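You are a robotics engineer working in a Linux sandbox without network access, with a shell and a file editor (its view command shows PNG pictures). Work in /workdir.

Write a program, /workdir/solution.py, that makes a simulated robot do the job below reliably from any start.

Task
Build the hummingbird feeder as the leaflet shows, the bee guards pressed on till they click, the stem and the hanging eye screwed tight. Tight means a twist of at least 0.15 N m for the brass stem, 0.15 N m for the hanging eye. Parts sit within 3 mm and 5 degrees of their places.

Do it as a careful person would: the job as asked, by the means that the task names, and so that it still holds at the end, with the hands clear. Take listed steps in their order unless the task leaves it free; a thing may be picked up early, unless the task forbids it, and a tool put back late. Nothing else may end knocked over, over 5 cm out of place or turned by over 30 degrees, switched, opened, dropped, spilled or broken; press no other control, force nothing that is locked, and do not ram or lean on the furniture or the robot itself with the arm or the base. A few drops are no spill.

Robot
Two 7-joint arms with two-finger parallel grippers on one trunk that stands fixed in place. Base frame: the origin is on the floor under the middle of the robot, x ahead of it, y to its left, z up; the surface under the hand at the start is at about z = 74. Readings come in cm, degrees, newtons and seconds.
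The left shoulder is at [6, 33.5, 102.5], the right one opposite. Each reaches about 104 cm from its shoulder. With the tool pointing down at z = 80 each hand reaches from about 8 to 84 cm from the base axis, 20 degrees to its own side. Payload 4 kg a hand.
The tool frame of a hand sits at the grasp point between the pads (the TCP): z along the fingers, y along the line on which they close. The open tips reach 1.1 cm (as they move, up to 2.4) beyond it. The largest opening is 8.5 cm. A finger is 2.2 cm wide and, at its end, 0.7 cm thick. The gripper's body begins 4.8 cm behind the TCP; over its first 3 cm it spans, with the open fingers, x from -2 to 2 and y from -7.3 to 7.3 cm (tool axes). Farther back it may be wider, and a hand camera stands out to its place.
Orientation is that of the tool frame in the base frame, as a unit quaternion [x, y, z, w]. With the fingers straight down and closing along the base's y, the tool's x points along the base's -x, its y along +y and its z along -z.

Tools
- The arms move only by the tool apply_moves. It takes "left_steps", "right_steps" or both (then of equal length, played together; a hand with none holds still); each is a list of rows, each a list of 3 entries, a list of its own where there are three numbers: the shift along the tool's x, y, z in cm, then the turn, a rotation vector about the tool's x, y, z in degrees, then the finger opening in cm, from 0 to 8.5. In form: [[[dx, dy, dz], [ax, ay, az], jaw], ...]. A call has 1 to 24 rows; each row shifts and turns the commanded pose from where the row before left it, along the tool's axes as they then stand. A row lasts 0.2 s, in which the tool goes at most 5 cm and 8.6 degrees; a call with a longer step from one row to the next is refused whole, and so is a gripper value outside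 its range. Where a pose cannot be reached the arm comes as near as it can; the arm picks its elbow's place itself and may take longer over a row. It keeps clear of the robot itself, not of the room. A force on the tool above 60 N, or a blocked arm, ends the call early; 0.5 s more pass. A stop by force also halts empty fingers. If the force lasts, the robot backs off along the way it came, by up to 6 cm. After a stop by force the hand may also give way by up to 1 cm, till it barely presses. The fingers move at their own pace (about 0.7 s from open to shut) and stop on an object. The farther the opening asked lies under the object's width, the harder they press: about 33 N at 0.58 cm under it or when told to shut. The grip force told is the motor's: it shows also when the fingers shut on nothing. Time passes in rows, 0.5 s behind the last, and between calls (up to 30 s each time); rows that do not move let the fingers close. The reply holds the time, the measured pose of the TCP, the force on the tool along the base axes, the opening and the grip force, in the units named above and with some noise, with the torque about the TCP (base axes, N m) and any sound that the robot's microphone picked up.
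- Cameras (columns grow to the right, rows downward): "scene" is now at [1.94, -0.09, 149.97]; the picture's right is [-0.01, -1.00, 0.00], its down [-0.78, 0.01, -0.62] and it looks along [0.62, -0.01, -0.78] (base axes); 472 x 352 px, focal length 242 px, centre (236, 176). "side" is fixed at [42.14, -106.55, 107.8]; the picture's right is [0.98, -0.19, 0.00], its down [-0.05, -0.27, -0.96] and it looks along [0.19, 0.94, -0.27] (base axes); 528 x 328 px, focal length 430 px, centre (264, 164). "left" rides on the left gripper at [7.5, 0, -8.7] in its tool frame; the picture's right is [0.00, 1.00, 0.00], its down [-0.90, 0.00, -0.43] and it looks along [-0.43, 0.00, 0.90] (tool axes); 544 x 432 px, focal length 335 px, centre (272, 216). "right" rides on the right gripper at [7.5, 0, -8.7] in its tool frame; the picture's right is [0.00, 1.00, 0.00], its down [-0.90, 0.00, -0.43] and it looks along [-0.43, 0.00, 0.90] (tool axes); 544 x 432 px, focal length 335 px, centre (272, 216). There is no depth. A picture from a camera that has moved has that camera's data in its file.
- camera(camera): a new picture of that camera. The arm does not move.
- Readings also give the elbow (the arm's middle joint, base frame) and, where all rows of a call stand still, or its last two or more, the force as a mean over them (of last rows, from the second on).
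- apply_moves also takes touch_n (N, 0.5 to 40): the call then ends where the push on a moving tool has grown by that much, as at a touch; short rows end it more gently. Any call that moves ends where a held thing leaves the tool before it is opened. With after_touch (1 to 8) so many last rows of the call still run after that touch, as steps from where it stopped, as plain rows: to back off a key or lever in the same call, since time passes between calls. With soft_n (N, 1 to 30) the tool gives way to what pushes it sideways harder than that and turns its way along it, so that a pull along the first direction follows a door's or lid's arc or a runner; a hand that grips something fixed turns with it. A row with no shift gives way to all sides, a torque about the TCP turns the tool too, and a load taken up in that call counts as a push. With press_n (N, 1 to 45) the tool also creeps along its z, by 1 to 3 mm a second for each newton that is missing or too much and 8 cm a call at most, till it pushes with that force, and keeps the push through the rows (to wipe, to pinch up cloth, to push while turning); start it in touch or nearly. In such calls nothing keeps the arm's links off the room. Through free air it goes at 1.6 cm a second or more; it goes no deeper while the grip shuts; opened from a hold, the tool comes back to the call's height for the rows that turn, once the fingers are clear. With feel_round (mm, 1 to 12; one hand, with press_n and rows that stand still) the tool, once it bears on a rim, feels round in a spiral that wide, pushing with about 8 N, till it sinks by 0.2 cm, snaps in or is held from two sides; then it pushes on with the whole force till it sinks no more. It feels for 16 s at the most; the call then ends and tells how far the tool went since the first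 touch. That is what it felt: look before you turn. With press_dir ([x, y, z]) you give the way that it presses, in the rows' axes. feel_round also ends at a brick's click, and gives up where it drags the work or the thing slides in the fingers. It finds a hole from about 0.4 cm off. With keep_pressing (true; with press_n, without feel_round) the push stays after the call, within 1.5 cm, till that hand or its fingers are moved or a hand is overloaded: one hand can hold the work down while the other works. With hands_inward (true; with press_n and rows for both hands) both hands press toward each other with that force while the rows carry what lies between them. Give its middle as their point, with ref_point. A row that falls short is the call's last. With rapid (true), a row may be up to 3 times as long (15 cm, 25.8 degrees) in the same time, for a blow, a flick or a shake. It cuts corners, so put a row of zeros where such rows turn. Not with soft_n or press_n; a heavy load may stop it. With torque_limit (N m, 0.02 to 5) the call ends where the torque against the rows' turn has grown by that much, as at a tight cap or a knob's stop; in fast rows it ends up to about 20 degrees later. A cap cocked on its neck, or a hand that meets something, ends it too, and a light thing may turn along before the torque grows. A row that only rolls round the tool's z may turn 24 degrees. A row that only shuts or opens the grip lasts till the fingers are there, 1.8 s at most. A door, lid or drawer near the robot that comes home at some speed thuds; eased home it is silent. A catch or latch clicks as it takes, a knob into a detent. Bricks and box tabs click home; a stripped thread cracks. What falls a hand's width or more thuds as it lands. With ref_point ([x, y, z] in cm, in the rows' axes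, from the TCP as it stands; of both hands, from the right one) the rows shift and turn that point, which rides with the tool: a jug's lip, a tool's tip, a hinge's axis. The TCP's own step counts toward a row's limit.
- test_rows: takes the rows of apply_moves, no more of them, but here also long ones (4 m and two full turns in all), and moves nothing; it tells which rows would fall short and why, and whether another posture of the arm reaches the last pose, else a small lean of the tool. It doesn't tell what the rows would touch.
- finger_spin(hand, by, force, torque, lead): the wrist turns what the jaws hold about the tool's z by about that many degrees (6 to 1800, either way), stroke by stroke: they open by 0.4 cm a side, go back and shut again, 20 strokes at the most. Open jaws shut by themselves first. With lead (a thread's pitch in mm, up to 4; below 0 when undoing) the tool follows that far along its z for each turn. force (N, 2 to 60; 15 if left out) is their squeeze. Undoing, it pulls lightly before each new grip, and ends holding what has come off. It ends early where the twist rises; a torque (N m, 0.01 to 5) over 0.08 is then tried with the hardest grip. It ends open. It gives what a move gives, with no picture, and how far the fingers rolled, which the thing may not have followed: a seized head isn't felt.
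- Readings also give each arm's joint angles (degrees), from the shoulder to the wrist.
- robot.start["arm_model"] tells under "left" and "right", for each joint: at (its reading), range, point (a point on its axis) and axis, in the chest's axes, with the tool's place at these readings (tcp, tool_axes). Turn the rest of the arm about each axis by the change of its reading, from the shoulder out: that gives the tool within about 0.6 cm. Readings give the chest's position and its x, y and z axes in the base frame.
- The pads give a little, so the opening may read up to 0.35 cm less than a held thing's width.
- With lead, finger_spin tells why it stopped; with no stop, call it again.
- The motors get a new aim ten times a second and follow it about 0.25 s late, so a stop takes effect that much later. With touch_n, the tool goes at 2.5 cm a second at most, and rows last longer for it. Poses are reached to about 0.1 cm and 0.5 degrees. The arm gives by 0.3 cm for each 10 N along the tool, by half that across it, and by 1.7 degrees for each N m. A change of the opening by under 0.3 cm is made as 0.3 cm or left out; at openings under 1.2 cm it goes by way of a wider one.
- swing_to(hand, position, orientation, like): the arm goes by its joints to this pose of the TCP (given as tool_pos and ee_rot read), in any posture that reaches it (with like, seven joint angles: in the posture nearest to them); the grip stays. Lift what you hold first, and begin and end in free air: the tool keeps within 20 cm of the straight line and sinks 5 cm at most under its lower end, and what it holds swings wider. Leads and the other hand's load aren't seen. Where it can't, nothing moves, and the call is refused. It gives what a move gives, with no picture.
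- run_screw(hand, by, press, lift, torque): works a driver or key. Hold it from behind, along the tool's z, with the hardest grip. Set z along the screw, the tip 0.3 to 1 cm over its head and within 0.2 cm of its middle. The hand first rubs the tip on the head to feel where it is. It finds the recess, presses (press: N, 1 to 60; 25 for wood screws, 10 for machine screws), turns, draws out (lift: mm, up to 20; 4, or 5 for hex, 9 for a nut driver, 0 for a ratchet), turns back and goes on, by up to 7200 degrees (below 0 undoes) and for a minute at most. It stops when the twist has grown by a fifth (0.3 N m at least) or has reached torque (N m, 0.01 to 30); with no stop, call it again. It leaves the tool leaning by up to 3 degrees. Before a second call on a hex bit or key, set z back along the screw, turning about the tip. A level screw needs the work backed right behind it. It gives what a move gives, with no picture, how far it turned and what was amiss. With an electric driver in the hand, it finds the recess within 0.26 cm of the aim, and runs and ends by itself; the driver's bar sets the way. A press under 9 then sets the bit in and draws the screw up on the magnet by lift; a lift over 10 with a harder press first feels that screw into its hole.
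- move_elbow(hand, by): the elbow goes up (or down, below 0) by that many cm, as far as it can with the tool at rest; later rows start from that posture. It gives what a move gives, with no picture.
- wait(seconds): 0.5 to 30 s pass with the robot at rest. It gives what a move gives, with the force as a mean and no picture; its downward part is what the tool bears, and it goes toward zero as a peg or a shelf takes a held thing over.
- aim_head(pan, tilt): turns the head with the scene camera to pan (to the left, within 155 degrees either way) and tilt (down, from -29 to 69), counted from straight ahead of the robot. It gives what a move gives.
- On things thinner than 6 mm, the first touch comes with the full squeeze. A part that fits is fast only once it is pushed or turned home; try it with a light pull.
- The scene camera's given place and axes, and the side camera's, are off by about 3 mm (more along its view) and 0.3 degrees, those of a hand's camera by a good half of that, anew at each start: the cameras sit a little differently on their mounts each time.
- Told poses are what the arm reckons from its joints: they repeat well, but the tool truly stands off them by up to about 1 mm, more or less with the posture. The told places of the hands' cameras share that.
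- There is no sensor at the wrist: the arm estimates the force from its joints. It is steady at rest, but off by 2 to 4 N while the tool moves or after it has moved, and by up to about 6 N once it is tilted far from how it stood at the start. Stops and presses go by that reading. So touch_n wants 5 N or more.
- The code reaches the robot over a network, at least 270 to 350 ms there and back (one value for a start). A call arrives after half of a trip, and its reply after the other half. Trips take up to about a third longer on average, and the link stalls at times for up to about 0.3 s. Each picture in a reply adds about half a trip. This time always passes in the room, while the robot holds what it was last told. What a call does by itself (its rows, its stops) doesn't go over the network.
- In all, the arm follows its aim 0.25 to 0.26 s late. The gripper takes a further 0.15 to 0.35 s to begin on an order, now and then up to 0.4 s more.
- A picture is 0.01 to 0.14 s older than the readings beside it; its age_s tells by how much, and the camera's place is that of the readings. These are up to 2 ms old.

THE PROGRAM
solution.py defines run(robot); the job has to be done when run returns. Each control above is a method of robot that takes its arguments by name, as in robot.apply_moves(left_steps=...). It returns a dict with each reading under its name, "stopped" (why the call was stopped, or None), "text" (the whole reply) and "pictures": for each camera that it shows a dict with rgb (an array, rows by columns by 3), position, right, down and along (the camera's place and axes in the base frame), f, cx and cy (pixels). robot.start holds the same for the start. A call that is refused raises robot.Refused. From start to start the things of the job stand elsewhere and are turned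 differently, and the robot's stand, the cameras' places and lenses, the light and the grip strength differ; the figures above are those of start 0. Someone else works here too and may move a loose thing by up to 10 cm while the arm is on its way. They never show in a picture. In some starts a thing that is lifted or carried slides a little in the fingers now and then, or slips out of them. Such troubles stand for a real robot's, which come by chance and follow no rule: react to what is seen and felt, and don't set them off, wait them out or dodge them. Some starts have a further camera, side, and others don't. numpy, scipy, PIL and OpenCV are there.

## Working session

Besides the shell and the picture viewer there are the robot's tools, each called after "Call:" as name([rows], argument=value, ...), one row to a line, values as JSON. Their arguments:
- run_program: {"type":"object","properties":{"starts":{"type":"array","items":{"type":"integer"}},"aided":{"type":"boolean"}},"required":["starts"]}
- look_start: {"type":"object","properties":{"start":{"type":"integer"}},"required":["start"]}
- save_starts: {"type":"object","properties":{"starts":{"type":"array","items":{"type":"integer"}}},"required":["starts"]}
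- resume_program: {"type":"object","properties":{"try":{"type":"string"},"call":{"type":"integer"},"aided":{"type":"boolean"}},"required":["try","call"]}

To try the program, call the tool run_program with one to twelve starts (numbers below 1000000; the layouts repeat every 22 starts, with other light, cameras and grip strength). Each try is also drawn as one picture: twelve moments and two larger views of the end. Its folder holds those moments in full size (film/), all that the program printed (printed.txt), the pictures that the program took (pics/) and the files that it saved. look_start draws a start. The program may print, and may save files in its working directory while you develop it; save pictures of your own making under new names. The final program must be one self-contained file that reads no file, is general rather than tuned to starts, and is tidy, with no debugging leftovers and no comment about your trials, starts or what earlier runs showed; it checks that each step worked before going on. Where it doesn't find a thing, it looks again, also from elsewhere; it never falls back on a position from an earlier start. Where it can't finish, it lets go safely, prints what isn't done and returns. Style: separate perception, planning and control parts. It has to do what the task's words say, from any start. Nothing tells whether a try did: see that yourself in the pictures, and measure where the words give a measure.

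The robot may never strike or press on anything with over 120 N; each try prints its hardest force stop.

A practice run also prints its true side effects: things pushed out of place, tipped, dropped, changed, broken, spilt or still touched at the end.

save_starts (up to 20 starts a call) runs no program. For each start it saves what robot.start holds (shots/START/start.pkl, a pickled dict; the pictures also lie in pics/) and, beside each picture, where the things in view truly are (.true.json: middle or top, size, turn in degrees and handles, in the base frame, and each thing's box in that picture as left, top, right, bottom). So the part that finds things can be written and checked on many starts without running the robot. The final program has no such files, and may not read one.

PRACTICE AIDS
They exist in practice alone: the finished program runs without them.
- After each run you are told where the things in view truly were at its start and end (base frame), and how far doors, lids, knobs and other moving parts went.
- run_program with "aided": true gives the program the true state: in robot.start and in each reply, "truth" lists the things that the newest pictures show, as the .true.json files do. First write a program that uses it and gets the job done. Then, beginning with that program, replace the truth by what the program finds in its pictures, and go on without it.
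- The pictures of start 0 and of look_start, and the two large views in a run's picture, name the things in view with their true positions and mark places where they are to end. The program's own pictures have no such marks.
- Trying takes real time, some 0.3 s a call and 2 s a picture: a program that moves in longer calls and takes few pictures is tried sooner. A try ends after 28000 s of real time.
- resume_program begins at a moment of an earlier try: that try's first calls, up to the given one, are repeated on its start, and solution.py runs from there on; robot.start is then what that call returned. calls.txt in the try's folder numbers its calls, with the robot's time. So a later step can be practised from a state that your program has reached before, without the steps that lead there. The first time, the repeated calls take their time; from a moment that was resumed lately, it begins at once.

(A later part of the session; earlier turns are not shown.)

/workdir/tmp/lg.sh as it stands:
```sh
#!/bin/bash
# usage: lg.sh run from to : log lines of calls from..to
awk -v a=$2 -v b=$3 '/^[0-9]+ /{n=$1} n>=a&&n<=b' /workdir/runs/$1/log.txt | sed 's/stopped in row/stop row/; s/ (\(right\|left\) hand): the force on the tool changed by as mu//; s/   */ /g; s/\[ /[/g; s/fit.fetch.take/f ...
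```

View /workdir/tmp/m.png

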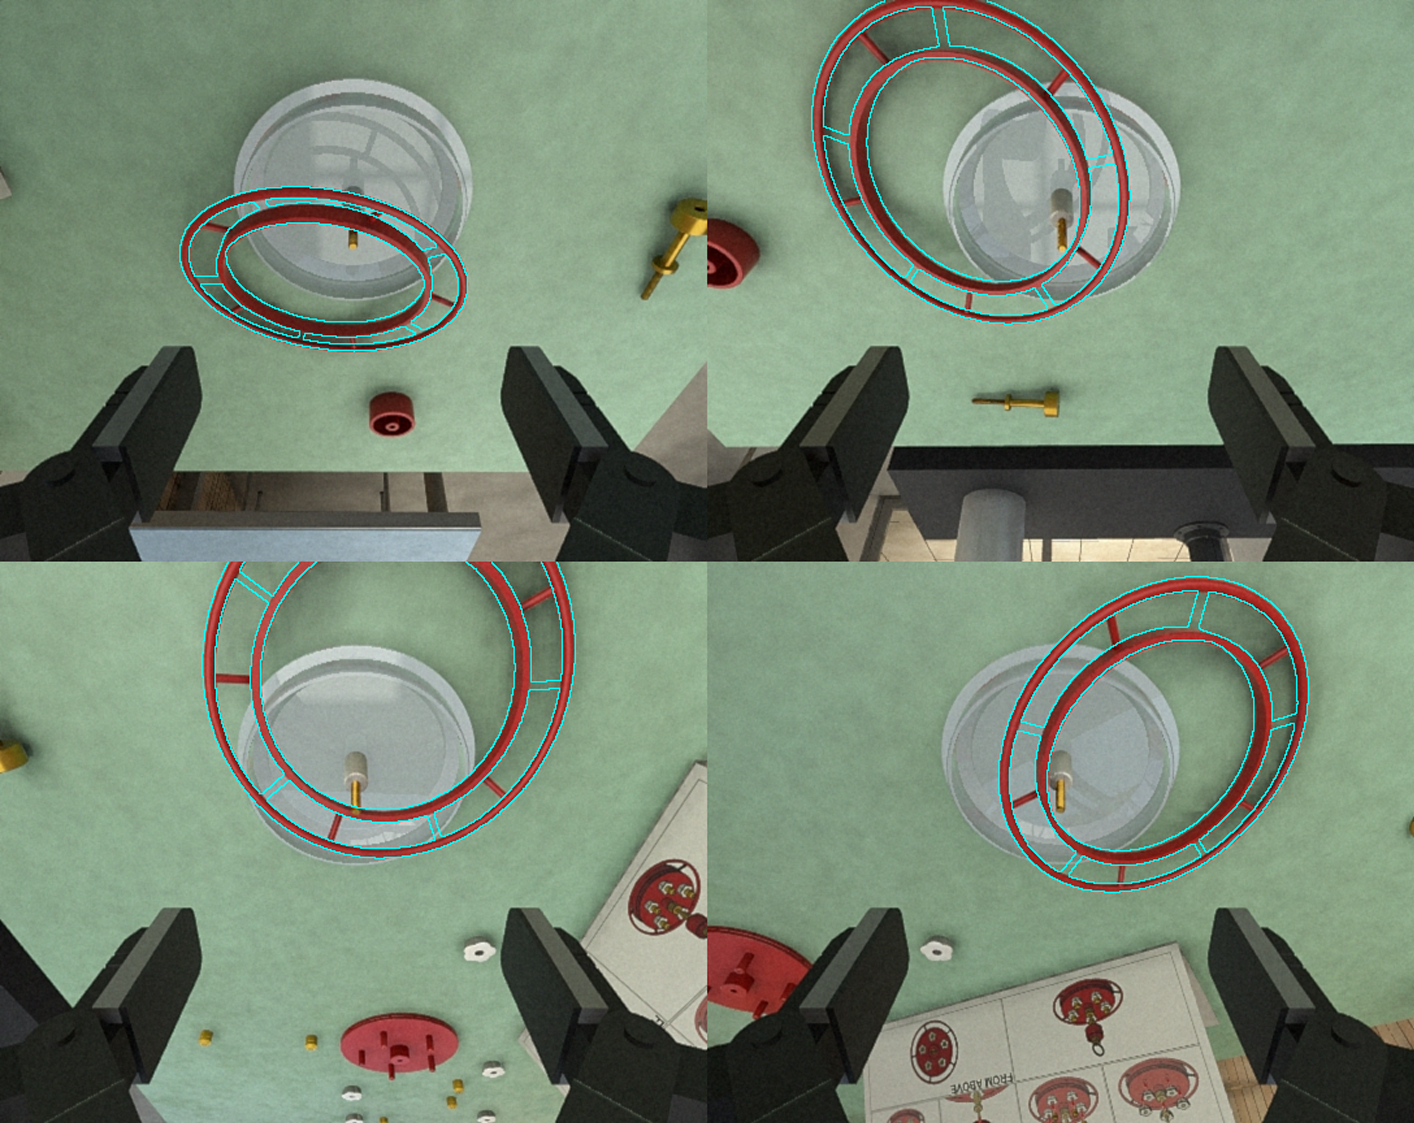

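```bash
cd /workdir && sed -n '1,/^class Feeder/p' src/b_perception.py
```

```text
# ======================================================================================
# Perception
# ======================================================================================

COLOUR = {"dish": "pale", "ring": "red", "cover": "red", "moat": "red",
          "flower": "white", "guard": "gold", "stem": "gold", "eye": "gold"}
COUNT = {kind: 5 if kind in ("flower", "guard") else 1 for kind in COLOUR}
SPAN = {"dish": (11, 24), "ring": (13, 28), "cover": (11, 22), "moat": (4, 10),
        "flower": (2.2, 5), "guard": (1.1, 3.2), "stem": (2.4, 16), "eye": (2.4, 10)}
HOLES = {"flower": (1.2, 0.45, 0.9), "cover": (BOSS_TOP, 0.35, 0.8), "moat": (2.8, 0.35, 0.65)}
PORT_DOT = (0.15, 0.33)
ROSETTE = 0.31
STEM_OVER_RED = [drum(1.3, 1.25, 1.4)] + SHAPES["stem"][1:]  # the nut's side mirrors the cover
FALLEN_TILTS = {"stem": (95.4,), "eye": (103,), "guard": (90, 180), "moat": (86.4, 180), "flower": (90, 180)}


def grow(mask, pixels):
    kernel = cv2.getStructuringElement(cv2.MORPH_ELLIPSE, (2 * pixels + 1,) * 2)
    return cv2.dilate(mask.astype(np.uint8), kernel) > 0


def sample(image, pixels, order=1):
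    return ndimage.map_coordinates(image, [pixels[..., 1], pixels[..., 0]], order=order, mode="nearest")


def edge_distance(mask):
    """Pixels from the mask's edge, negative inside."""
    inside = mask.astype(np.uint8)
    return (cv2.distanceTransform(1 - inside, cv2.DIST_L2, 3).clip(0, 200)
            - cv2.distanceTransform(inside, cv2.DIST_L2, 3).clip(0, 200) + inside - 0.5)


def peak_of(grid, values, radius):
    """The middle of the highest peak of values on a grid, and its height."""
    peak, best = values.max(), grid[np.unravel_index(values.argmax(), values.shape)]
    weights = np.maximum(values - peak + 0.3 * abs(peak) + 1e-6, 0) * (gap(grid, best) < radius)
    return (grid * weights[..., None]).sum(axis=(0, 1)) / weights.sum(), peak


def camera_pose(picture):
    pose = shift(picture["position"])
    pose[:3, :3] = np.transpose([picture["right"], picture["down"], picture["along"]])
    return pose


def chroma(rgb):
    """Logarithms of red and of blue over green."""
    log = np.log(rgb + 10)
    return log[..., 0] - log[..., 1], log[..., 2] - log[..., 1]


def table_colour(picture):
    rgb = picture["rgb"].astype(np.float32)
    red, blue = chroma(rgb)
    return np.median(rgb[(red + blue < -0.15) & (abs(red - blue) < 0.25) & (rgb[..., 1] > 50)], axis=0)


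class View:
    """A picture from a hand's camera, sorted by colour, with the camera's corrected place."""

    def __init__(self, picture, tool, width, table, mount_error=(0, 0, 0)):
        self.tool = tool
        self.axes = np.array([picture["right"], picture["down"], picture["along"]], float)
        self.eye = np.array(picture["position"], float) + tool[:3, :3] @ mount_error
        self.focal = picture["f"]
        self.centre = np.array([picture["cx"], picture["cy"]]) - 0.5
        self.rgb = cv2.GaussianBlur(picture["rgb"].astype(np.float32), (0, 0), 0.6)
        self.size = self.rgb.shape[:2]
        red, blue = chroma(self.rgb)
        table_red, table_blue = chroma(table)
        light = self.rgb.max(axis=2) / table.max()
        gold = (blue < table_blue - 0.18) & (red < -1.2 * blue)
        ruddy = (red > 0.3) & ~gold
        green = (red + blue < 0.55 * (table_red + table_blue)) & ~gold & (light > 0.2)
        white = ~(gold | ruddy | green) & (light > 0.3)
        self.masks = {"gold": gold, "red": ruddy, "white": white, "pale": white | gold,
                      "table": green, "dark": light < 0.55}
        self.hidden = grow(self.draw([box(*b) for b in finger_boxes(width)], tool), 2)

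    def without(self, covered):
        """This view with further pixels counted as hidden."""
        view = copy.copy(self)
        view.hidden = self.hidden if covered is None else self.hidden | covered
        return view

    def behind(self, part):
        """This view with what a part covers counted as hidden."""
        return self.without(grow(self.draw(part.shape, part.pose), 4))

    def crop(self, low, high):
        """The part of this view between two corners, and its window in the whole."""
        low, high = np.maximum(low, 0).astype(int), np.maximum(high, 0).astype(int)
        window = np.s_[low[1]:high[1], low[0]:high[0]]
        view = copy.copy(self)
        view.centre, view.rgb, view.hidden = self.centre - low, self.rgb[window], self.hidden[window]
        view.masks = {name: mask[window] for name, mask in self.masks.items()}
        view.size = view.hidden.shape
        return view, window

    def project(self, points):
        local = (np.asarray(points) - self.eye) @ self.axes.T
        return self.centre + self.focal * local[..., :2] / np.maximum(local[..., 2:], 0.5)

    def scale(self, point):
        """Pixels to the centimetre at a point."""
        return self.focal / np.linalg.norm(point - self.eye)

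    def on_level(self, pixels, height):
        offsets = (np.asarray(pixels, float) - self.centre) / self.focal
        rays = offsets @ self.axes[:2] + self.axes[2]
        return self.eye + rays * (height - self.eye[2]) / np.minimum(rays[..., 2:], -0.02)

    def clear(self, pixels):
        """Which of these pixels lie in the picture and are not covered."""
        inside = ((pixels > 1) & (pixels < np.array(self.size[::-1]) - 2)).all(axis=-1)
        return inside & ~sample(self.hidden, pixels, 0)

    def hulls(self, shape, pose):
        """For each piece of a shape, the corners on its outline: in the part's frame and as pixels."""
        points = np.vstack(shape)
        pixels = self.project(carry(pose, points)).astype(np.float32)
        ends = np.cumsum([0] + [len(piece) for piece in shape])
        for first, last in zip(ends, ends[1:]):
            order = first + cv2.convexHull(pixels[first:last], returnPoints=False)[:, 0]
            yield points[order], pixels[order]

    def draw(self, shape, pose):
        image = np.zeros(self.size, np.uint8)
        for _, pixels in self.hulls(shape, pose):
            cv2.fillConvexPoly(image, np.round(pixels * 16).astype(np.int32), 1, shift=4)
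        return image > 0

    def outline(self, shape, pose):
        """Points of a shape, in its own frame, that make up the uncovered part of its silhouette here."""
        starts, ends, lengths = [], [], []
        for corners, pixels in self.hulls(shape, pose):
            starts.append(corners)
            ends.append(np.roll(corners, -1, axis=0))
            lengths.append(np.linalg.norm(np.roll(pixels, -1, axis=0) - pixels, axis=1))
        starts, ends = np.vstack(starts), np.vstack(ends)
        walked = np.r_[0, np.cumsum(np.minimum(np.concatenate(lengths), 300))]
        edge, share = np.divmod(np.interp(np.arange(0.01, walked[-1], 1.5), walked, np.arange(len(walked))), 1)
        edge = edge.astype(int)
        points = starts[edge] + share[:, None] * (ends[edge] - starts[edge])
        inner = ~grow(~self.draw(shape, pose), 1)
        pixels = self.project(carry(pose, points))
        return points[self.clear(pixels) & ~sample(inner, pixels, 0)]

    def share_seen(self, shape, pose):
        return self.clear(self.project(carry(pose, np.vstack(shape)))).mean()

    def overlap(self, shape, pose, mask):
        drawn = self.draw(shape, pose) & ~self.hidden
        return (drawn & mask).sum() / max(1, (drawn | mask & ~self.hidden).sum())

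    def fit(self, shape, pose, mask, *freedom, **options):
        return fit_shape([(self, mask)], shape, pose, *freedom, **options)

    def shades(self, points):
        """The logarithms of red, green and blue at these points."""
        return np.log([sample(self.rgb[..., channel], self.project(points)) + 10 for channel in range(3)])

    def level_patch(self, image, point, reach, pitch):
        """A level square about a point: its grid, the image's values there, and which of them count."""
        steps = np.arange(-round(reach / pitch), round(reach / pitch) + 1) * pitch
        grid = point + steps[:, None, None] * X + steps[None, :, None] * Y
        pixels = self.project(grid).astype(np.float32)
        values = cv2.remap(image.astype(np.float32), pixels, None, cv2.INTER_LINEAR, borderMode=cv2.BORDER_REPLICATE)
        return grid, values, self.clear(pixels)

    def spot_contrast(self, point, radius, rim, reach):
        """How much darker than its rim a level disc is, for every place about a point."""
        pitch = 0.04
        grid, colours, clear = self.level_patch(self.rgb, point, reach + rim, pitch)
        near = np.arange(-round(rim / pitch), round(rim / pitch) + 1) * pitch
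        distance, bearing = np.hypot(near[:, None], near), np.arctan2(near[:, None], near)

        def mean(kernel):
            return cv2.filter2D(np.log(colours + 15), -1, kernel / kernel.sum())

        band = (distance > radius + pitch) & (distance <= rim)
        sides = np.array([mean(band & (np.cos(bearing - angle) > 0.7)) for angle in np.arange(6) * np.pi / 3])
        contrast = ((sides.min(axis=0) + sides.mean(axis=0)) / 2 - mean(distance <= radius)).max(axis=2)
        return grid, np.where(clear & (gap(grid, point) <= reach), contrast, -1)

    def dark_spot(self, point, radius, rim, reach):
        """The middle of the darkest level disc near a point, and its contrast."""
        return peak_of(*self.spot_contrast(point, radius, rim, reach), radius)

    def rosette(self, point, reach):
        """The middle of a level pattern of six dots round a seventh near a point, and its contrast."""
        pitch = 0.03
        grid, shade, clear = self.level_patch(np.log(self.rgb[..., 0] + 15), point, reach + 0.6, pitch)
        dots = cv2.GaussianBlur(shade, (0, 0), 0.13 / pitch) - cv2.GaussianBlur(shade, (0, 0), 0.04 / pitch)
        contrast = np.full(dots.shape, -1.0)
        for spin in range(0, 60, 10):
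            offsets = [0 * X] + [ROSETTE / pitch * heading(spin + 60 * k) for k in range(6)]
            seven = np.array([np.roll(dots, -np.round(offset[:2]).astype(int), (0, 1)) for offset in offsets])
            contrast = np.maximum(contrast, (seven.mean(axis=0) + seven.min(axis=0)) / 2)
        return peak_of(grid, np.where(clear & (gap(grid, point) <= reach), contrast, -1), 0.12)

    def share(self, colour, points):
        """The share of these points that shows a colour; None where most of them are hidden."""
        pixels = self.project(points)
        clear = self.clear(pixels)
        return sample(self.masks[colour], pixels[clear], 0).mean() if clear.mean() > 0.5 else None


def fit_shape(sights, shape, pose, shifts=(X, Y), turns=(), reach=4.0, pivot=(0, 0, 0)):
    """Moves a shape along and about the given axes till its silhouettes lie on the edges of (view, mask) pairs.

    Returns the pose and how well the silhouettes have found edges, from 0 to 1.
    """
    views, distances = [view for view, _ in sights], [edge_distance(mask) for _, mask in sights]
    shifts = np.reshape(shifts, (-1, 3))
    still = np.zeros(len(shifts) + len(turns))

    def moved(amounts):
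        result = pose
        for axis, amount in zip(turns, amounts[len(shifts):]):
            result = turn(axis, 15 * amount, carry(pose, pivot)) @ result
        return shift(amounts[:len(shifts)] @ shifts) @ result

    def misses(amounts):
        now = moved(amounts)
        return np.concatenate([sample(distance, view.project(carry(now, points)))
                               for view, distance, points in zip(views, distances, outlines)]).astype(float)

    def slopes(amounts):
        steps = 0.02 * np.eye(len(amounts))
        return np.array([misses(amounts + step) - misses(amounts - step) for step in steps]).T / 0.04

    for scale in (reach, max(1.5, reach / 3), 0.8):
        outlines = [view.outline(shape, pose) for view in views]
        if sum(map(len, outlines)) < 8:
            return pose, 0.0
        best = least_squares(misses, still, slopes, loss="cauchy", f_scale=scale, max_nfev=15, ftol=1e-3)
        pose = moved(best.x)
    return pose, 1 - np.mean(np.minimum(abs(best.fun) / max(3, 0.25 * views[0].scale(place_of(pose))), 1))


def mount_error(view, width):
    """How far the camera sits off its told place, judged by the open fingertips (tool axes)."""
    side, end = width / 2, finger_end(width)
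    profile = [(1.07, end - 3.75)] + [(0.52 + 0.55 * x, end - 0.55 + 0.55 * z)
                                      for x, z, _ in map(heading, (0, 30, 60, 90))]
    pads = [np.vstack([box([-x, x], [sign * side, sign * (side + 0.7)], [z]) for x, z in profile])
            for sign in (1, -1)]
    column, row = view.project(carry(view.tool, [1.1, side + 0.75, end]))
    rows, columns = np.indices(view.size)
    tips = copy.copy(view)
    tips.hidden = (rows > row + 100) | (rows > row + 12) & (abs(columns - view.centre[0]) > column - view.centre[0])
    dark = view.masks["dark"] & ~view.masks["red"] & ~view.masks["gold"]
    pose, quality = tips.fit(pads, view.tool, dark, (X, Y, Z), reach=8)
    return -place_of(inverse(view.tool) @ pose), quality


@dataclass(eq=False)
class Part:
    kind: str
    pose: np.ndarray
    quality: float = 1.0
    detail: float = 0.0

    @property
    def shape(self):
        return SHAPES[self.kind]

    @property
    def points(self):
        return carry(self.pose, CLOUD[self.kind])

    @property
    def middle(self):
        return carry(self.pose, HEIGHT[self.kind] / 2 * Z)

    @property
    def bottom(self):
        return self.points[:, 2].min()

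    @property
    def standing(self):
        return self.kind in BIG or tilt_of(self.pose) < 25

    @property
    def inverted(self):
        return tilt_of(self.pose) > 155

    @property
    def lying(self):
        return not (self.standing or self.inverted)

    def levelled(self):
        """This part as it would rest on the table, in the nearest attitude that it can keep there."""
        tilt = tilt_of(self.pose)
        usual = min((0, *FALLEN_TILTS.get(self.kind, ())), key=lambda usual: abs(usual - tilt))
        turned = Part(self.kind, turn(heading(azimuth(self.pose[:3, 2]) + 90), usual - tilt, self.middle) @ self.pose)
        return Part(self.kind, shift((TABLE - turned.bottom) * Z) @ turned.pose)


def resting(kind, place, tilt, direction):
    """The pose of a part that rests with its middle over a place and its axis tipped toward a direction."""
    pose = turn(Z, direction) @ turn(Y, tilt) @ shift(-HEIGHT[kind] / 2 * Z)
    return shift([place[0], place[1], TABLE - carry(pose, np.vstack(SHAPES[kind]))[:, 2].min()]) @ pose


def attitudes(kind):
    """The (tilt, direction) pairs to try for a loose part."""
    spins = {"eye": (0, 45, 90, 135), "flower": (0, 24, 48)}.get(kind, (0,))
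    return [(tilt, direction) for tilt in (0, *FALLEN_TILTS.get(kind, ()))
            for direction in (range(0, 360, 20) if tilt % 180 else spins)]


def find_round(view, colour, point, reach, weight):
    """The middle of a level round thing within some reach of a point; weight rates its colour at each radius."""
    pitch = 0.15
    grid, shown, clear = view.level_patch(view.masks[colour], point, reach + 12, pitch)
    near = np.arange(-76, 77) * pitch
    kernel = weight(np.hypot(near[:, None], near)).astype(np.float32)
    votes = cv2.filter2D(shown * clear, -1, kernel) * (gap(grid, point) < reach)
    return grid[np.unravel_index(votes.argmax(), votes.shape)]


def find_dish(view, place):
    """The dish near a place, also where the perch ring lies across it."""
    view = view.without(grow(view.masks["red"], 2))
    middle = find_round(view, "pale", place + 2.4 * Z, 14, lambda radius: (radius < 7.5) - 2 * (abs(radius - 9.5) < 0.8))
    return Part("dish", *view.fit(DISH_BODY, upright(middle, TABLE), view.masks["pale"]))


def find_ring(view, guess, reach=14):
    """The perch ring within some reach of a guessed pose, at that height and turned as its spokes are."""
    def weight(radius):
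        return (abs(radius - PERCH_RADIUS) < 0.3) - 0.6 * (abs(abs(radius - PERCH_RADIUS) - 0.8) < 0.3)

    middle = find_round(view, "red", carry(guess, PERCH_HEIGHT * Z), reach, weight)
    pose, quality = view.fit(PERCH, upright(middle, guess[2, 3], azimuth(guess[:3, 0])), view.masks["red"], reach=2)
    spins = np.arange(-36, 36, 1.0)
    spokes = [[radius * heading(spin + 72 * k) + 1.2 * Z for k in range(5) for radius in (8.9, 9.15, 9.4)]
              for spin in spins]
    pixels = view.project(carry(pose, spokes))
    clear = view.clear(pixels)
    score = (clear * (sample(view.masks["red"], pixels, 0) - 0.4)).sum(axis=1)
    spin = spins[np.argmax(ndimage.gaussian_filter1d(score, 1.5, mode="wrap"))] if score.max() > 1 else 0
    return Part("ring", pose @ turn(Z, spin), quality * (view.share_seen(PERCH, pose) > 0.2))


def settle(view, kind, pose, mask, reach=4.0):
    """Fits a resting part to a blob."""
    shape = SHAPES[kind]
    if kind == "ring":
        pose, reach = find_ring(view, pose, 6).pose, 2
    round_one = kind in ("dish", "cover", "stem", "guard", "moat") and abs(pose[2, 2]) > 0.9
    pose, quality = view.fit(shape, pose, mask, turns=() if round_one else (Z,), reach=reach,
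                             pivot=HEIGHT[kind] / 2 * Z)
    explained = grow(view.draw(shape, pose), 1 + int(view.scale(place_of(pose)) / 12))
    return Part(kind, pose, quality * explained[mask].mean())


def by_its_mark(view, part):
    """The pose of a level part by the hole or the dots in its upper face; None if they aren't seen."""
    top = carry(part.pose, HEIGHT[part.kind] * Z)
    if part.kind == "guard":
        mark, contrast = view.rosette(top, 0.7)
    else:
        top = carry(part.pose, HOLES[part.kind][0] * Z * part.standing)
        mark, contrast = view.dark_spot(top, *HOLES[part.kind][1:], 0.9)
    return shift(mark - top) @ part.pose if contrast > (0.085 if part.kind == "guard" else 0.13) else None


def facing(view, part):
    """How squarely a part turns its top to the camera, from 1 down to -1 for its foot."""
    return part.pose[:3, 2] @ unit(view.eye - part.middle)


def shows_foot(view, flower):
    """Whether the upper face of a flower is its round foot, which ends well within the reach of its petals."""
    inner, outer = (view.shades(circle(radius, HEIGHT["flower"] / 2, flower.middle, 60)) for radius in (1.0, 1.42))
    return np.percentile(abs(inner - outer).max(axis=0), 30) > 0.12


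def wrong_end(view, part):
    """Whether a moat belies its pose: its mouth has a rim much brighter than what lies within, its foot has none."""
    if part.kind != "moat" or abs(facing(view, part)) < 0.3:
        return False
    mouth = facing(view, part) > 0
    circles = (carry(part.pose, circle(radius, 2.55 * mouth)) for radius in (1.5, 2.2, 2.3, 2.4))
    within, *rims = (np.median(view.shades(points)[0]) for points in circles)
    return (max(rims) > within + 0.27) != mouth


def marks_agree(view, part):
    """How well the dark places on a guard agree with its dots or its bore, from -1 to 1; 0 from the side."""
    scale, body = view.scale(part.middle), ~grow(~view.draw(part.shape, part.pose), 1)
    shade = (view.rgb[..., 0] + 10) * body
    disc = cv2.getStructuringElement(cv2.MORPH_ELLIPSE, (int(scale) | 1,) * 2)
    dark = body * np.maximum(0.85 - shade / np.maximum(cv2.morphologyEx(shade, cv2.MORPH_CLOSE, disc), 1), 0)
    end, depth = (HEIGHT["guard"], 0.1) if facing(view, part) > 0 else (0, 0.4)
    due = depth * body * view.draw([circle(0.44, end)], part.pose)
    dark, due = (cv2.GaussianBlur(image.astype(np.float32), (0, 0), 0.14 * scale) for image in (dark, due))
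    agreement = 4 * (dark * due).sum() / ((dark ** 2).sum() + (due ** 2).sum() + 1e-6) - 1
    return agreement * np.clip(4 * abs(facing(view, part)) - 1.6, 0, 1)


def sharpen(view, part):
    """Corrects the pose of a part by its clearest feature, and rates it lower where that is missing."""
    kind, pose, quality = part.kind, part.pose, part.quality
    if wrong_end(view, part):
        quality /= 2
    if kind == "guard" and view.scale(part.middle) > 12:
        quality += 0.12 * marks_agree(view, part)
    if kind == "guard" and part.standing:
        marked = by_its_mark(view, part)
        if marked is not None:
            return Part(kind, marked, quality + 0.15)
        quality *= 0.75 if view.scale(part.middle) > 16 else 1
    if kind == "flower" and not part.lying:
        marked = by_its_mark(view, part)
        if marked is not None and shows_foot(view, Part(kind, marked)) == part.inverted:
            return Part(kind, marked, 1.4 * quality)
        quality *= 0.6
    if kind == "dish":
        by_rod, rod_quality = view.fit(ROD, pose, view.masks["gold"])
        if view.share_seen(ROD, pose) == 1 and rod_quality > 0.55 and gap(place_of(by_rod), place_of(pose)) < 1.5:
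            return Part(kind, by_rod, max(quality, 0.7))
        quality *= 0.6
    return Part(kind, pose, quality)


def identify(view, blob, kinds):
    """The part, of one of these kinds, that best explains a blob."""
    pixels = np.argwhere(blob)[:, ::-1]
    spots = view.on_level(cv2.convexHull(pixels)[:, 0], TABLE + 1)
    span = 2 * cv2.minEnclosingCircle(spots[:, :2].astype(np.float32))[1]
    middle = (pixels.min(axis=0) + pixels.max(axis=0)) / 2
    guesses = []
    for kind in (kind for kind in kinds if SPAN[kind][0] < span < SPAN[kind][1]):
        parts = []
        for tilt, direction in attitudes(kind):
            height = Part(kind, resting(kind, (0, 0), tilt, direction)).middle[2]
            place = view.on_level(middle, height) if span < 11 else (spots.min(axis=0) + spots.max(axis=0)) / 2
            parts.append(Part(kind, resting(kind, place, tilt, direction)))
        parts.sort(key=lambda part: -view.overlap(part.shape, part.pose, blob))
        lying = [part for part in parts if part.lying]
        tries = [*[part for part in parts if part.standing][:1], *[part for part in parts if part.inverted][:1],
                 *lying[:2], *[part for part in lying if part.pose[:3, 2] @ lying[0].pose[:3, 2] < -0.5][:2]]
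        guesses += [sharpen(view, settle(view, kind, part.pose, blob, max(4, np.ptp(pixels) / 20))) for part in tries]
    lead = 0.04 if view.scale(spots[0]) > 13 else 0.2
    return max(guesses, default=None, key=lambda part: part.quality + lead * (
        part.lying if part.kind in THREAD_TRAVEL else part.standing))


def find_parts(view, covered=None):
    """The loose parts that lie on the table in this view."""
    view = view.without(covered)
    found = []
    for colour in ("red", "pale", "white", "gold"):
        mask = (view.masks[colour] & ~view.hidden).astype(np.uint8)
        if colour in ("pale", "white"):
            mask = cv2.morphologyEx(mask, cv2.MORPH_OPEN, np.ones((3, 3), np.uint8))
        count, labels, stats, middles = cv2.connectedComponentsWithStats(grow(mask, 1).astype(np.uint8))
        labels *= mask
        steep = gap(view.on_level(middles, TABLE), view.eye) < 1.6 * (view.eye[2] - TABLE) + 6
        for label in (label for label in range(1, count) if stats[label, 4] > 70 and steep[label]):
            corner, extent = stats[label, :2], stats[label, 2:4]
            near, window = view.crop(corner - 12 - extent // 3, corner + extent + 12 + extent // 3)
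            blob = labels[window] == label
            filled = ndimage.binary_fill_holes(blob)
            rim = grow(filled, 5) & ~grow(filled, 3) & ~near.hidden
            if near.masks["table"][rim].sum() <= 0.6 * rim.sum():
                continue
            kinds = [kind for kind in COLOUR if COLOUR[kind] == colour]
            part = identify(near, filled if colour in ("pale", "white") else blob, kinds)
            if part and part.quality > 0.5:
                seen = view.share_seen(part.shape, part.pose)
                if seen > (0.55 if part.kind in BIG else 0.9):
                    part.quality *= seen
                    found.append(part)
    return found


def measure_held(view, part):
    """The pose of a part between the fingers, free to have shifted on the level; None if it isn't made out."""
    if part.kind in (*HOLES, "guard") and part.standing:
        return by_its_mark(view, part)
    if part.kind == "flower":
        return None
    shapes = {"dish": [ROD], "stem": [part.shape, STEM_OVER_RED]}.get(part.kind, [part.shape])
    mask = view.masks["gold" if part.kind == "dish" else COLOUR[part.kind]]
    guess = find_ring(view, part.pose, 2).pose if part.kind == "ring" else part.pose
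    pose, quality = max((view.fit(shape, guess, mask, reach=6) for shape in shapes), key=lambda fit: fit[1])
    return pose if quality > 0.4 else None


def has_slid(view, part):
    """Whether a held part has moved in the fingers; one that sinks seems to come toward the camera."""
    pose = measure_held(view, part)
    if pose is None:
        return True
    moved = place_of(pose) - place_of(part.pose)
    return moved @ view.tool[:3, 0] > 0.22 or np.linalg.norm(moved) > 0.55


class Feeder:
```

```bash
cd /workdir && sed -n '/^class Feeder/,/^class Scene/p' src/b_perception.py; cat src/f_drop.py; for s in 57 60 68; do echo == $s; cat runs/034_start$s/printed.txt | cut -c1-150; done
```

```text
class Feeder:
    """What has been built so far: where it stands and how it is turned (port 0 lies on its x)."""

    def __init__(self, place):
        self.pose = upright(place, TABLE)
        self.fitted = {"dish": np.eye(4)}
        self.ports = [0] * 5

    @property
    def place(self):
        return place_of(self.pose)

    def seat(self, kind, port=None):
        offset = 0 * X if port is None else PORT_RADIUS * heading(72 * port)
        return self.pose @ shift(offset + SEAT[kind] * Z)

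    def part(self, kind):
        return Part(kind, self.pose @ self.fitted[kind])

    def add(self, kind, pose=None, port=None):
        """Enters a part on its seat, turned as in the given pose."""
        if port is None:
            spin = 0 if pose is None else azimuth(pose[:3, 0]) - azimuth(self.pose[:3, 0])
            self.fitted[kind] = shift(SEAT[kind] * Z) @ turn(Z, spin * (kind != "cover"))
        else:
            self.ports[port] += 1

    def drop(self, kind, port):
        if port is None:
            del self.fitted[kind]
        else:
            self.ports[port] -= 1

    def count(self, kind):
        return sum(part.kind == kind for part in self.parts())

    def free_ports(self, kind):
        if kind not in ON_PORT:
            return [None]
        return [port for port, count in enumerate(self.ports) if count == ON_PORT.index(kind)]

    def marks(self, port):
        """The points that have to be seen to find a port or the axis."""
        if port is None:
            return carry(self.pose, np.vstack(self.brass()))
        return carry(self.seat("cover", port), circle(0.6, PORT_TOP))

    def parts(self):
        return [self.part(kind) for kind in self.fitted] + [
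            Part(kind, self.seat(kind, port)) for port, count in enumerate(self.ports) for kind in ON_PORT[:count]]

    def room_to(self, part):
        """How far a part is from the feeder's outline, as seen from above."""
        return gap(part.points, self.place).min() - max(RADIUS[kind] for kind in self.fitted)

    def silhouette(self, view):
        shapes = [carry(part.pose, piece) for part in self.parts() if part.kind != "ring" for piece in part.shape]
        if "ring" in self.fitted:
            shapes.append(carry(self.pose, drum(PERCH_RADIUS + 0.3, 2.5, 3.1)))
        return grow(view.draw(shapes, np.eye(4)), 4)

    def correct(self, pose):
        """Takes a better pose of the dish and the cover, with the ring left where it was seen."""
        if "ring" in self.fitted:
            self.fitted["ring"] = inverse(pose) @ self.part("ring").pose
        self.pose = pose

    def follow(self, view):
        """Finds the feeder again: by the perch ring once that is on, and then by the brass on its axis."""
        if "ring" in self.fitted:
            ring = find_ring(view, self.part("ring").pose)
            if ring.quality < 0.45:
                return self.centre_on_brass(view, 1.0)
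            self.pose = ring.pose @ inverse(self.fitted["ring"])
            self.centre_on_brass(view, 0.35)
            return True
        if self.centre_on_brass(view, 1.0):
            return True
        dish = find_dish(view, self.place)
        if dish.quality > 0.5 and gap(dish.middle, self.place) > 0.5:
            self.pose = dish.pose
        return self.centre_on_brass(view, 1.5)

    def brass(self):
        """The shape of the thread that stands out on top, in the feeder's frame."""
        top = max(self.fitted, key=lambda kind: self.fitted[kind][2, 3])
        if top == "stem":
            return [carry(self.fitted[top], piece) for piece in SHAPES[top][2:]]
        if top == "moat":
            return [drum(0.25, SEAT["eye"], ENTRY["eye"])]
        return [drum(0.25, SEAT["stem"], ENTRY["stem"])] if top == "cover" else ROD

    def centre_on_brass(self, view, limit):
        if "eye" in self.fitted or view.share_seen(self.brass(), self.pose) < 0.95:
            return False
        pose, quality = view.fit(self.brass(), self.pose, view.masks["gold"], reach=6)
        if quality < 0.55 or gap(place_of(pose), self.place) > limit:
            return False
        self.correct(pose)
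        return True

    def find_ports(self, view):
        """Turns the feeder's frame to the ports, by their dots, flowers and guards; tells whether they were seen."""
        spins = azimuth(self.pose[:3, 0]) + np.arange(-36, 36, 0.5)
        spots = self.place + [[PORT_RADIUS * heading(spin + 72 * port) for port in range(5)] for spin in spins]
        grid, contrast = view.spot_contrast(self.place + (SEAT["cover"] + PORT_TOP) * Z, *PORT_DOT, PORT_RADIUS + 0.4)
        cells = (spots - grid[0, 0]) / (grid[1, 1] - grid[0, 0] + Z)
        dots = sample(ndimage.gaussian_filter(ndimage.maximum_filter(contrast.clip(0), 5), 2), cells[..., 1::-1])

        def showing(kind, radius, height):
            pixels = view.project(spots[:, :, None] + circle(radius, SEAT[kind] + height))
            return (sample(view.masks[COLOUR[kind]], pixels, 0) & view.clear(pixels)).mean(axis=2)

        tops = np.where(np.equal(self.ports, 2), showing("guard", 0.7, 0.8), np.minimum(dots / 0.15, 1))
        score = ndimage.gaussian_filter1d((tops + showing("flower", 1.2, 1.2)).mean(axis=1), 3, mode="wrap")
        seen = score.max() > np.median(score) + 0.18
        if seen:
            self.correct(upright(self.place, TABLE, spins[score.argmax()]))
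        return seen

    def find_eye(self, view):
        """Sees which way the eye's ring faces; tells whether it was seen."""
        guesses = [self.seat("eye") @ turn(Z, spin) for spin in range(0, 180, 30)]
        fits = [view.fit(SHAPES["eye"][1:], pose, view.masks["gold"], (Z,), (Z,)) for pose in guesses]
        pose, quality = max(fits, key=lambda fit: fit[1])
        self.add("eye", pose)
        return quality > 0.45

    def port_place(self, view, port):
        """Where a port's dot is seen, or else where it should be."""
        self.find_ports(view)
        top = self.seat("cover", port)[:3, 3] + PORT_TOP * Z
        dot, contrast = view.dark_spot(top, *PORT_DOT, 0.4)
        return dot if contrast > 0.12 else top

    def port_shows(self, view, port):
        """How many parts a port is seen to bear; None where it is hidden."""
        tall = [carry(part.pose, piece) for part in self.parts() if part.kind in ("stem", "moat", "eye")
                for piece in part.shape]
        view = view.without(grow(view.draw(tall, np.eye(4)), 2) if tall else None)
        gold = view.share("gold", carry(self.seat("guard", port), circle(0.6, 1.3)))
        white = view.share("white", carry(self.seat("flower", port), circle(1.2, 1.2)))
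        if gold is None or white is None:
            return None
        return 2 if gold > 0.7 else int(white > 0.6)

    def shows(self, view, kind, port):
        """Whether a part is seen on its seat."""
        if kind == "ring":
            ring = find_ring(view, self.part("ring").pose, 3)
            if not self.centre_on_brass(view, 1.5) or ring.quality < 0.6 or gap(ring.middle, self.place) > 0.3:
                return False
            self.fitted["ring"] = inverse(self.pose) @ ring.pose
            return True
        if not self.follow(view):
            return False
        if port is not None:
            self.find_ports(view)
            return self.port_shows(view, port) == self.ports[port]
        if kind == "moat":
            return (view.share("red", carry(self.seat("moat"), circle(0.65, 0.1))) or 0) > 0.75
        if kind == "stem":
            return self.centre_on_brass(view, 0.6)
        return self.find_ports(view) if kind == "cover" else self.find_eye(view)


class Scene:
# practice only: let go of parts on purpose, or aim beside the seat, to exercise the recoveries
_DROP, _AIM_OFF = 0.25, 0.2
_RNG = []; _ARMED = []; _DONE = {}
def _rng():
    if not _RNG: _RNG.append(np.random.RandomState(int(abs(_JOB[0].link.robot.start['left_tool_pos'][0] * 1000 + _JOB[0].link.robot.start['pictures']['left']['rgb'].sum())) % 2**31))
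    return _RNG[0]
_line_up0, _play0 = Job.line_up, Arm.play
def _line_up(self, arm):
    key = (arm.load.kind, self.feeder.count(arm.load.kind))
    if key not in _DONE and _rng().rand() < _DROP: _ARMED.append(1)
    _DONE[key] = 1
    try: seated, port = _line_up0(self, arm)
    finally: _ARMED.clear()
    if arm.load.kind in ON_PORT and _rng().rand() < 0.4: seated = shift(_AIM_OFF * heading(_rng().rand() * 360)) @ seated; log('      aim off')
    return seated, port
def _play(self, poses, jaws=None, **options):
    if _ARMED and self.load and not options:
        near = [i for i, p in enumerate(poses) if gap(place_of(p @ self.load.pose), _JOB[0].feeder.place) < 11 + RADIUS[self.load.kind]]
        if near:
            i = _rng().choice(near); _ARMED.clear(); load, self.load = self.load, None
            poses = list(poses[:i + 1]) + [poses[i]] * 2; j = max(0, i - 2)
            _play0(self, poses, [SHUT] * j + [load.release + 1] * (len(poses) - j)); self.grip(SHUT)
            log('      DROPPED', load.kind, 'from', place_of(poses[i] @ load.pose), 'feeder', _JOB[0].feeder.place)
            raise Trouble(f'TEST drop of the {load.kind}')
    return _play0(self, poses, jaws, **options)
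Job.line_up, Arm.play = _line_up, _play
== 57
51 Trouble: TEST drop of the ring.
80 Trouble: TEST drop of the cover.
92 Trouble: the fingers met something over the cover.
111 Trouble: the fingers met something over the cover.
130 Trouble: the fingers met something over the cover.
151 Trouble: the fingers met something over the cover.
175 Trouble: the fingers met something over the cover.
199 Trouble: the fingers met something over the cover.
213 Trouble: the cover can't be got at.
241 Trouble: the cover isn't where it was.
260 Trouble: the cover isn't where it was.
260 Not done: cover put on, brass stem screwed tight, flower put on, flower put on, flower put on, flower put on, flower put on, bee guard pressed on,
262 calls, 623 s robot, 536 s real
== 60
35 Trouble: the fingers missed the flower.
76 Trouble: TEST drop of the cover.
89 Trouble: the cover slipped out of the fingers.
193 The brass stem took a twist of 0.02 N m.
199 The brass stem took a twist of -0.01 N m.
205 The brass stem took a twist of -0.03 N m.
211 The brass stem took a twist of 0.03 N m.
217 The brass stem took a twist of 0.00 N m.
223 The brass stem took a twist of 0.01 N m.
224 Trouble: the brass stem isn't tight.
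263 The brass stem took a twist of 0.28 N m.
269 The brass stem took a twist of 0.03 N m.
298 Trouble: TEST drop of the flower.
318 Trouble: the fingers missed the flower.
406 Trouble: TEST drop of the flower.
421 Trouble: the flower can't be got at.
444 Trouble: the flower can't be got at.
465 Trouble: the flower can't be got at.
486 Trouble: the flower can't be got at.
507 Trouble: the flower can't be got at.
535 Trouble: the fingers missed the flower.
550 Trouble: the flower can't be got at.
571 Trouble: the flower can't be got at.
592 Trouble: the flower can't be got at.
592 Not done: flower put on, bee guard pressed on, bee guard pressed on, bee guard pressed on, bee guard pressed on, bee guard pressed on, ant moat pu
595 calls, 1586 s robot, 1485 s real
== 68
48 Trouble: the nectar dish slipped out of the fingers.
117 Trouble: the brass stem has slid in the fingers.
190 The brass stem took a twist of 0.16 N m.
196 The brass stem took a twist of 0.19 N m.
202 The brass stem took a twist of 0.10 N m.
208 The brass stem took a twist of 0.06 N m.
214 The brass stem took a twist of 0.29 N m.
240 Trouble: TEST drop of the flower.
292 Trouble: the flower can't be got at.
304 Trouble: the flower can't be got at.
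329 Trouble: the fingers missed the flower.
352 Trouble: TEST drop of the flower.
371 Trouble: the fingers missed the flower.
392 Trouble: the fingers missed the flower.
412 Trouble: the fingers missed the flower.
427 Trouble: the flower can't be got at.
449 Trouble: the flower can't be got at.
470 Trouble: the flower can't be got at.
470 Not done: flower put on, bee guard pressed on, bee guard pressed on, bee guard pressed on, bee guard pressed on, bee guard pressed on, ant moat pu
474 calls, 1269 s robot, 1261 s real
```

```bash
cd /workdir && bash tmp/lg.sh 034_start57 76 113 170 | grep -v "centre_on_brass\|look_round\|shows\|follow\|move._play"; bash tmp/lg.sh 034_start60 140 224 170 | grep "follow\|twist\|wrench.*play\|plan_\|feel"
```

```text
76 install.put_on.fetch.take.pinch.feel._play 170s r 6 [65.33 -27.69 77.4 ] y-60 l0.1 w 4.22 F [-1 -1 0] M 0.17 q [-8 58 -27 71 27 57 97] 
77 install.put_on.fetch.take.pinch.grip._play 172s r 2 [65.35 -27.72 77.47] y-60 l0.1 w 2.5 F [0 -2 1] M 0.07 q [-8 58 -27 71 27 57 97] 
78 install.put_on.fetch.take.pinch.look shot 24
 measure_held (0.0) shift [-0.03 0.01 -0. ] cover [65.33 -27.73 75.45] t0 q1.00 true [65.3, -27.6, 75.5] yaw -88.0 err [0.03 -0.13]
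 plan_seating (0.0) [49.21 -1.98 80.36] y-28 l0 port None
 plan_seating (0.0) [49.21 -1.98 80.36] y-28 l0 port None
 DROPPED cover from [53.78 -19.42 80.74] feeder [49.13 -1.93 74. ]
>>> Trouble: TEST drop of the cover.
81 recover.free_hand.grip._play 179s r 2 [53.9 -19.42 84.24] y-41 l0.0 w 1.47 F [-1 0 -3] M 0.01 q [-5 43 -34 92 28 54 100] 
84 recover.look_over.look shot 25
86 recover.find_feeder.look_over.look shot 26
 plan_grasp (0.2) cover right fit 1.2 [56.16 -20.97 77.51] y-15 l0
88 install.put_on.fetch.take.sight.look shot 27
90 install.put_on.fetch.take.sight.look_over.look shot 28
 sight (1.1) cover [56.11 -20.88 75.45] t0 q0.58 true [56.1, -20.9, 76.2] yaw -67.0 tilt 6 err [0.01 0.02]
 plan_grasp (0.1) cover right fit 0.8 [56.11 -20.88 77.51] y-30 l0
92 install.put_on.fetch.take.pinch.feel._play 201s r 6 [56.14 -20.83 78.1 ] y-30 l0.1 w 4.29 F [-4 0 1] M 0.2 q [-6 51 -33 90 34 49 110] stop row 6c
>>> Trouble: the fingers met something over the cover.
93 recover.free_hand.grip._play 203s r 2 [56.14 -20.84 78.1 ] y-30 l0.0 w 5.76 F [-4 -1 0] M 0.18 q [-6 51 -33 90 34 49 110] 
96 recover.look_over.look shot 29
98 recover.find_feeder.look_over.look shot 30
 find_ports (0.1) False spin -0.0 true [56.1, -20.9, 76.2] yaw -67.0 tilt 6 err [-7.08 18.89]
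 find_ports (0.1) False spin -0.0 true [56.1, -20.9, 76.2] yaw -67.0 tilt 6 err [-7. 18.91]
 find_ports (0.1) False spin -0.0 true [56.1, -20.9, 76.2] yaw -67.0 tilt 6 err [-7.08 19.07]
 find_ports (0.1) False spin -0.0 true [56.1, -20.9, 76.2] yaw -67.0 tilt 6 err [-7.15 18.94]
 find_stray (0.9) None
 plan_grasp (0.2) cover right fit 1.4 [56.12 -20.91 77.51] y-60 l0
109 install.put_on.fetch.take.sight.look shot 35
 sight (0.6) cover [56.08 -20.95 75.45] t0 q0.54 true [56.1, -20.9, 76.2] yaw -67.0 tilt 6 err [-0.02 -0.05]
 plan_grasp (0.1) cover right fit 0.5 [56.08 -20.95 77.51] y-60 l0
111 install.put_on.fetch.take.pinch.feel._play 250s r 6 [56.11 -20.77 78.15] y-60 l0.4 w 4.19 F [-2 0 0] M 0.07 q [-2 49 -26 90 27 47 86] stop row 6c
>>> Trouble: the fingers met something over the cover.
112 recover.free_hand.grip._play 252s r 2 [56.12 -20.77 78.15] y-60 l0.4 w 5.7 F [-1 0 -1] M 0.06 q [-2 49 -26 90 27 47 85] 
 follow (0.0) True [47.96 -2.08] spin -13.5 true [48.0, -2.1, 77.2] yaw 157.0 err [-0.04 0.02]
143 install.put_on.insert.feel._play 326s l 11 [48.05 -2.04 88.31] y-82 l0.1 w 0.57 F [-2 3 7] M -0.31 q [39 40 -1 79 1 61 -138] 
 follow (0.1) True [48.1 -2.32] spin -13.5 true [48.1, -2.1, 77.2] yaw 157.0 err [-0. -0.22]
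 follow (0.1) True [48.16 -2.7 ] spin -18.5 true [48.2, -2.5, 77.2] yaw 152.0 err [-0.04 -0.2 ]
 follow (0.1) True [48.3 -3.04] spin -23.5 true [48.3, -2.9, 77.2] yaw 147.0 err [0. -0.14]
 follow (0.1) True [48.43 -3.24] spin -25.5 true [48.4, -3.1, 77.2] yaw 145.0 err [0.03 -0.14]
 follow (0.1) True [48.42 -3.45] spin -29.5 true [48.5, -3.3, 77.2] yaw 141.0 err [-0.08 -0.15]
 follow (0.1) True [48.54 -3.6 ] spin -30.5 true [48.6, -3.5, 77.2] yaw 140.0 err [-0.06 -0.1 ]
 follow (0.1) True [48.65 -3.77] spin -34.5 true [48.7, -3.7, 77.2] yaw 136.0 err [-0.05 -0.07]
 follow (0.1) True [48.71 -3.88] spin -36.5 true [48.7, -3.8, 77.2] yaw 134.0 err [0.01 -0.08]
 follow (0.1) True [48.78 -3.92] spin -28.5 true [48.8, -3.9, 77.2] yaw -4.0 err [-0.02 -0.02]
 follow (0.1) True [48.86 -3.92] spin -58.5 true [48.9, -3.9, 77.2] yaw 178.0 err [-0.04 -0.02]
 follow (0.1) True [48.88 -4. ] spin -87.5 true [48.9, -3.9, 77.2] yaw -1.0 err [-0.02 -0.1 ]
 follow (0.1) True [48.88 -3.96] spin -87.5 true [48.9, -3.9, 77.2] yaw -1.0 err [-0.02 -0.06]
 plan_hold (0.0) [51.4 -9.57 80.37] y92 l35
183 install.tighten_stem.hold_down.feel._play 482s r 13 [51.46 -9.63 80.4 ] y92 l34.8 w 0.0 F [2 0 -2] M 0.22 q [-2 46 -13 103 -44 38 -58] stop row 13
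184 install.tighten_stem.hold_down.feel._play 483s r 5 [51.48 -9.6 80.37] y92 l35.1 w 0.0 F [-3 -4 21] M 0.25 q [-2 46 -14 102 -44 38 -58] 
 follow (0.1) True [48.91 -3.98] spin -100.0 true [49.0, -3.9, 77.2] yaw -1.0 err [-0.09 -0.08]
 plan_nut_grip (0.1) [48.67 -3.31 81.98] y-70 l25
188 install.tighten_stem.feel._play 492s l 12 [48.67 -3.24 81.93] y-70 l25.2 w 3.85 F [0 0 0] M -0.03 q [22 40 -15 104 -20 18 -124] 
189 install.tighten_stem.wrench.grip._play 494s l 2 [48.82 -3.18 81.96] y-70 l25.2 w 2.6 F [4 1 0] M -0.06 q [22 40 -15 104 -20 17 -124] 
190 install.tighten_stem.wrench._play 498s l 16 [48.95 -3.25 81.99] y-94 l24.8 w 2.55 F [-1 -1 0] M -0.03 q [13 46 -24 95 -10 32 -107] stop row 10 (left hand): the torque
191 install.tighten_stem.wrench.twist_released 499s l 0 [49.11 -3.15 81.99] y-94 l24.7 w 2.52 F [-1 -1 0] M -0.08 q [13 46 -24 94 -10 32 -107] 
192 install.tighten_stem.wrench.twist_released.grip._play 501s l 2 [49.14 -3.13 81.99] y-94 l24.8 w 3.85 F [0 0 -1] M -0.11 q [13 46 -24 94 -10 32 -107] 
193 install.tighten_stem.wrench.twist_released 502s l 0 [49.15 -3.13 81.99] y-94 l24.7 w 3.85 F [0 0 -1] M -0.1 q [13 46 -24 94 -10 32 -107] 
>>> The brass stem took a twist of 0.02 N m.
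195 install.tighten_stem.wrench.grip._play 506s l 2 [48.85 -3.14 81.96] y-70 l25.0 w 2.55 F [-2 0 1] M -0.17 q [22 40 -15 104 -19 18 -125] 
196 install.tighten_stem.wrench._play 509s l 19 [49.45 -2.89 81.96] y-96 l24.6 w 2.6 F [0 1 -1] M 0.09 q [12 46 -25 93 -9 34 -105] stop row 11 (left hand): the torque gre
197 install.tighten_stem.wrench.twist_released 510s l 0 [49.48 -2.87 81.96] y-96 l24.6 w 2.6 F [-1 0 -1] M 0.07 q [12 46 -25 93 -9 34 -105] 
198 install.tighten_stem.wrench.twist_released.grip._play 512s l 2 [49.48 -2.87 81.96] y-96 l24.6 w 3.8 F [0 1 -1] M 0.07 q [12 46 -25 93 -9 34 -105] 
199 install.tighten_stem.wrench.twist_released 513s l 0 [49.48 -2.87 81.96] y-96 l24.6 w 3.8 F [0 1 -1] M 0.08 q [12 46 -25 93 -9 34 -105] 
>>> The brass stem took a twist of -0.01 N m.
201 install.tighten_stem.wrench.grip._play 517s l 2 [49.03 -2.64 82.02] y-70 l24.7 w 2.6 F [1 0 1] M 0.03 q [21 40 -15 104 -18 18 -124] 
202 install.tighten_stem.wrench._play 522s l 23 [50.25 -2.68 82. ] y-112 l24.2 w 2.55 F [0 0 -1] M -0.08 q [11 51 -28 84 -4 46 -94] stop row 17 (left hand): the torque gr
203 install.tighten_stem.wrench.twist_released 523s l 0 [50.28 -2.66 82. ] y-112 l24.2 w 2.55 F [-1 0 -1] M -0.15 q [11 51 -27 84 -4 46 -94] 
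204 install.tighten_stem.wrench.twist_released.grip._play 525s l 2 [50.29 -2.66 82. ] y-112 l24.2 w 3.77 F [0 0 -1] M -0.1 q [11 51 -27 84 -4 46 -94] 
205 install.tighten_stem.wrench.twist_released 526s l 0 [50.29 -2.66 82. ] y-112 l24.2 w 3.77 F [0 0 -1] M -0.12 q [11 51 -27 84 -4 46 -94] 
>>> The brass stem took a twist of -0.03 N m.
207 install.tighten_stem.wrench.grip._play 530s l 2 [49.17 -2.02 82.05] y-70 l24.2 w 2.52 F [1 1 -1] M -0.03 q [21 40 -14 104 -19 19 -124] 
208 install.tighten_stem.wrench._play 533s l 13 [49.67 -1.99 82.06] y-80 l24.1 w 2.52 F [0 1 0] M 0.11 q [16 42 -19 100 -14 24 -117] stop row 5 (left hand): the torque gr
209 install.tighten_stem.wrench.twist_released 534s l 0 [49.68 -1.97 82.06] y-80 l24.0 w 2.52 F [0 0 0] M 0.06 q [16 42 -19 100 -14 25 -117] 
210 install.tighten_stem.wrench.twist_released.grip._play 536s l 2 [49.68 -1.97 82.06] y-80 l24.0 w 3.85 F [0 0 0] M 0.03 q [16 42 -19 100 -14 25 -117] 
211 install.tighten_stem.wrench.twist_released 537s l 0 [49.68 -1.97 82.06] y-80 l24.0 w 3.85 F [0 0 0] M 0.03 q [16 42 -19 100 -14 25 -117] 
>>> The brass stem took a twist of 0.03 N m.
213 install.tighten_stem.wrench.grip._play 540s l 2 [49.4 -1.83 82.09] y-70 l24.1 w 2.55 F [0 1 -1] M -0.04 q [21 40 -14 104 -18 19 -124] 
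214 install.tighten_stem.wrench._play 544s l 18 [50.65 -1.77 82.11] y-92 l23.7 w 2.52 F [1 0 -1] M 0.11 q [13 45 -21 94 -11 33 -107] stop row 10 (left hand): the torque g
215 install.tighten_stem.wrench.twist_released 545s l 0 [50.65 -1.76 82.11] y-92 l23.7 w 2.52 F [0 0 -1] M 0.09 q [13 45 -21 94 -11 33 -107] 
216 install.tighten_stem.wrench.twist_released.grip._play 546s l 2 [50.65 -1.77 82.12] y-92 l23.7 w 3.85 F [0 0 -1] M 0.07 q [13 45 -21 94 -11 33 -107] 
217 install.tighten_stem.wrench.twist_released 548s l 0 [50.65 -1.77 82.11] y-92 l23.7 w 3.85 F [0 0 -1] M 0.09 q [13 45 -21 94 -11 33 -107] 
>>> The brass stem took a twist of 0.00 N m.
219 install.tighten_stem.wrench.grip._play 551s l 2 [49.73 -1.28 82.15] y-70 l23.9 w 2.37 F [-1 -1 -1] M -0.1 q [21 40 -14 104 -19 20 -123] 
220 install.tighten_stem.wrench._play 553s l 21 [50.33 -1.57 82.15] y-85 l23.8 w 0.0 F [0 0 -1] M -0.05 q [15 43 -19 98 -14 28 -111] stop row 6 (left hand): the held thin
221 install.tighten_stem.wrench.twist_released 554s l 0 [50.34 -1.57 82.16] y-85 l23.8 w 0.0 F [0 0 -1] M -0.03 q [15 43 -19 98 -14 28 -111] 
222 install.tighten_stem.wrench.twist_released.grip._play 556s l 2 [50.33 -1.57 82.16] y-85 l23.8 w 3.8 F [0 0 -1] M -0.05 q [15 43 -19 98 -14 28 -111] 
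223 install.tighten_stem.wrench.twist_released 558s l 0 [50.33 -1.57 82.16] y-85 l23.8 w 3.8 F [0 0 -1] M -0.04 q [15 43 -19 98 -14 28 -111] 
>>> The brass stem took a twist of 0.01 N m.
```

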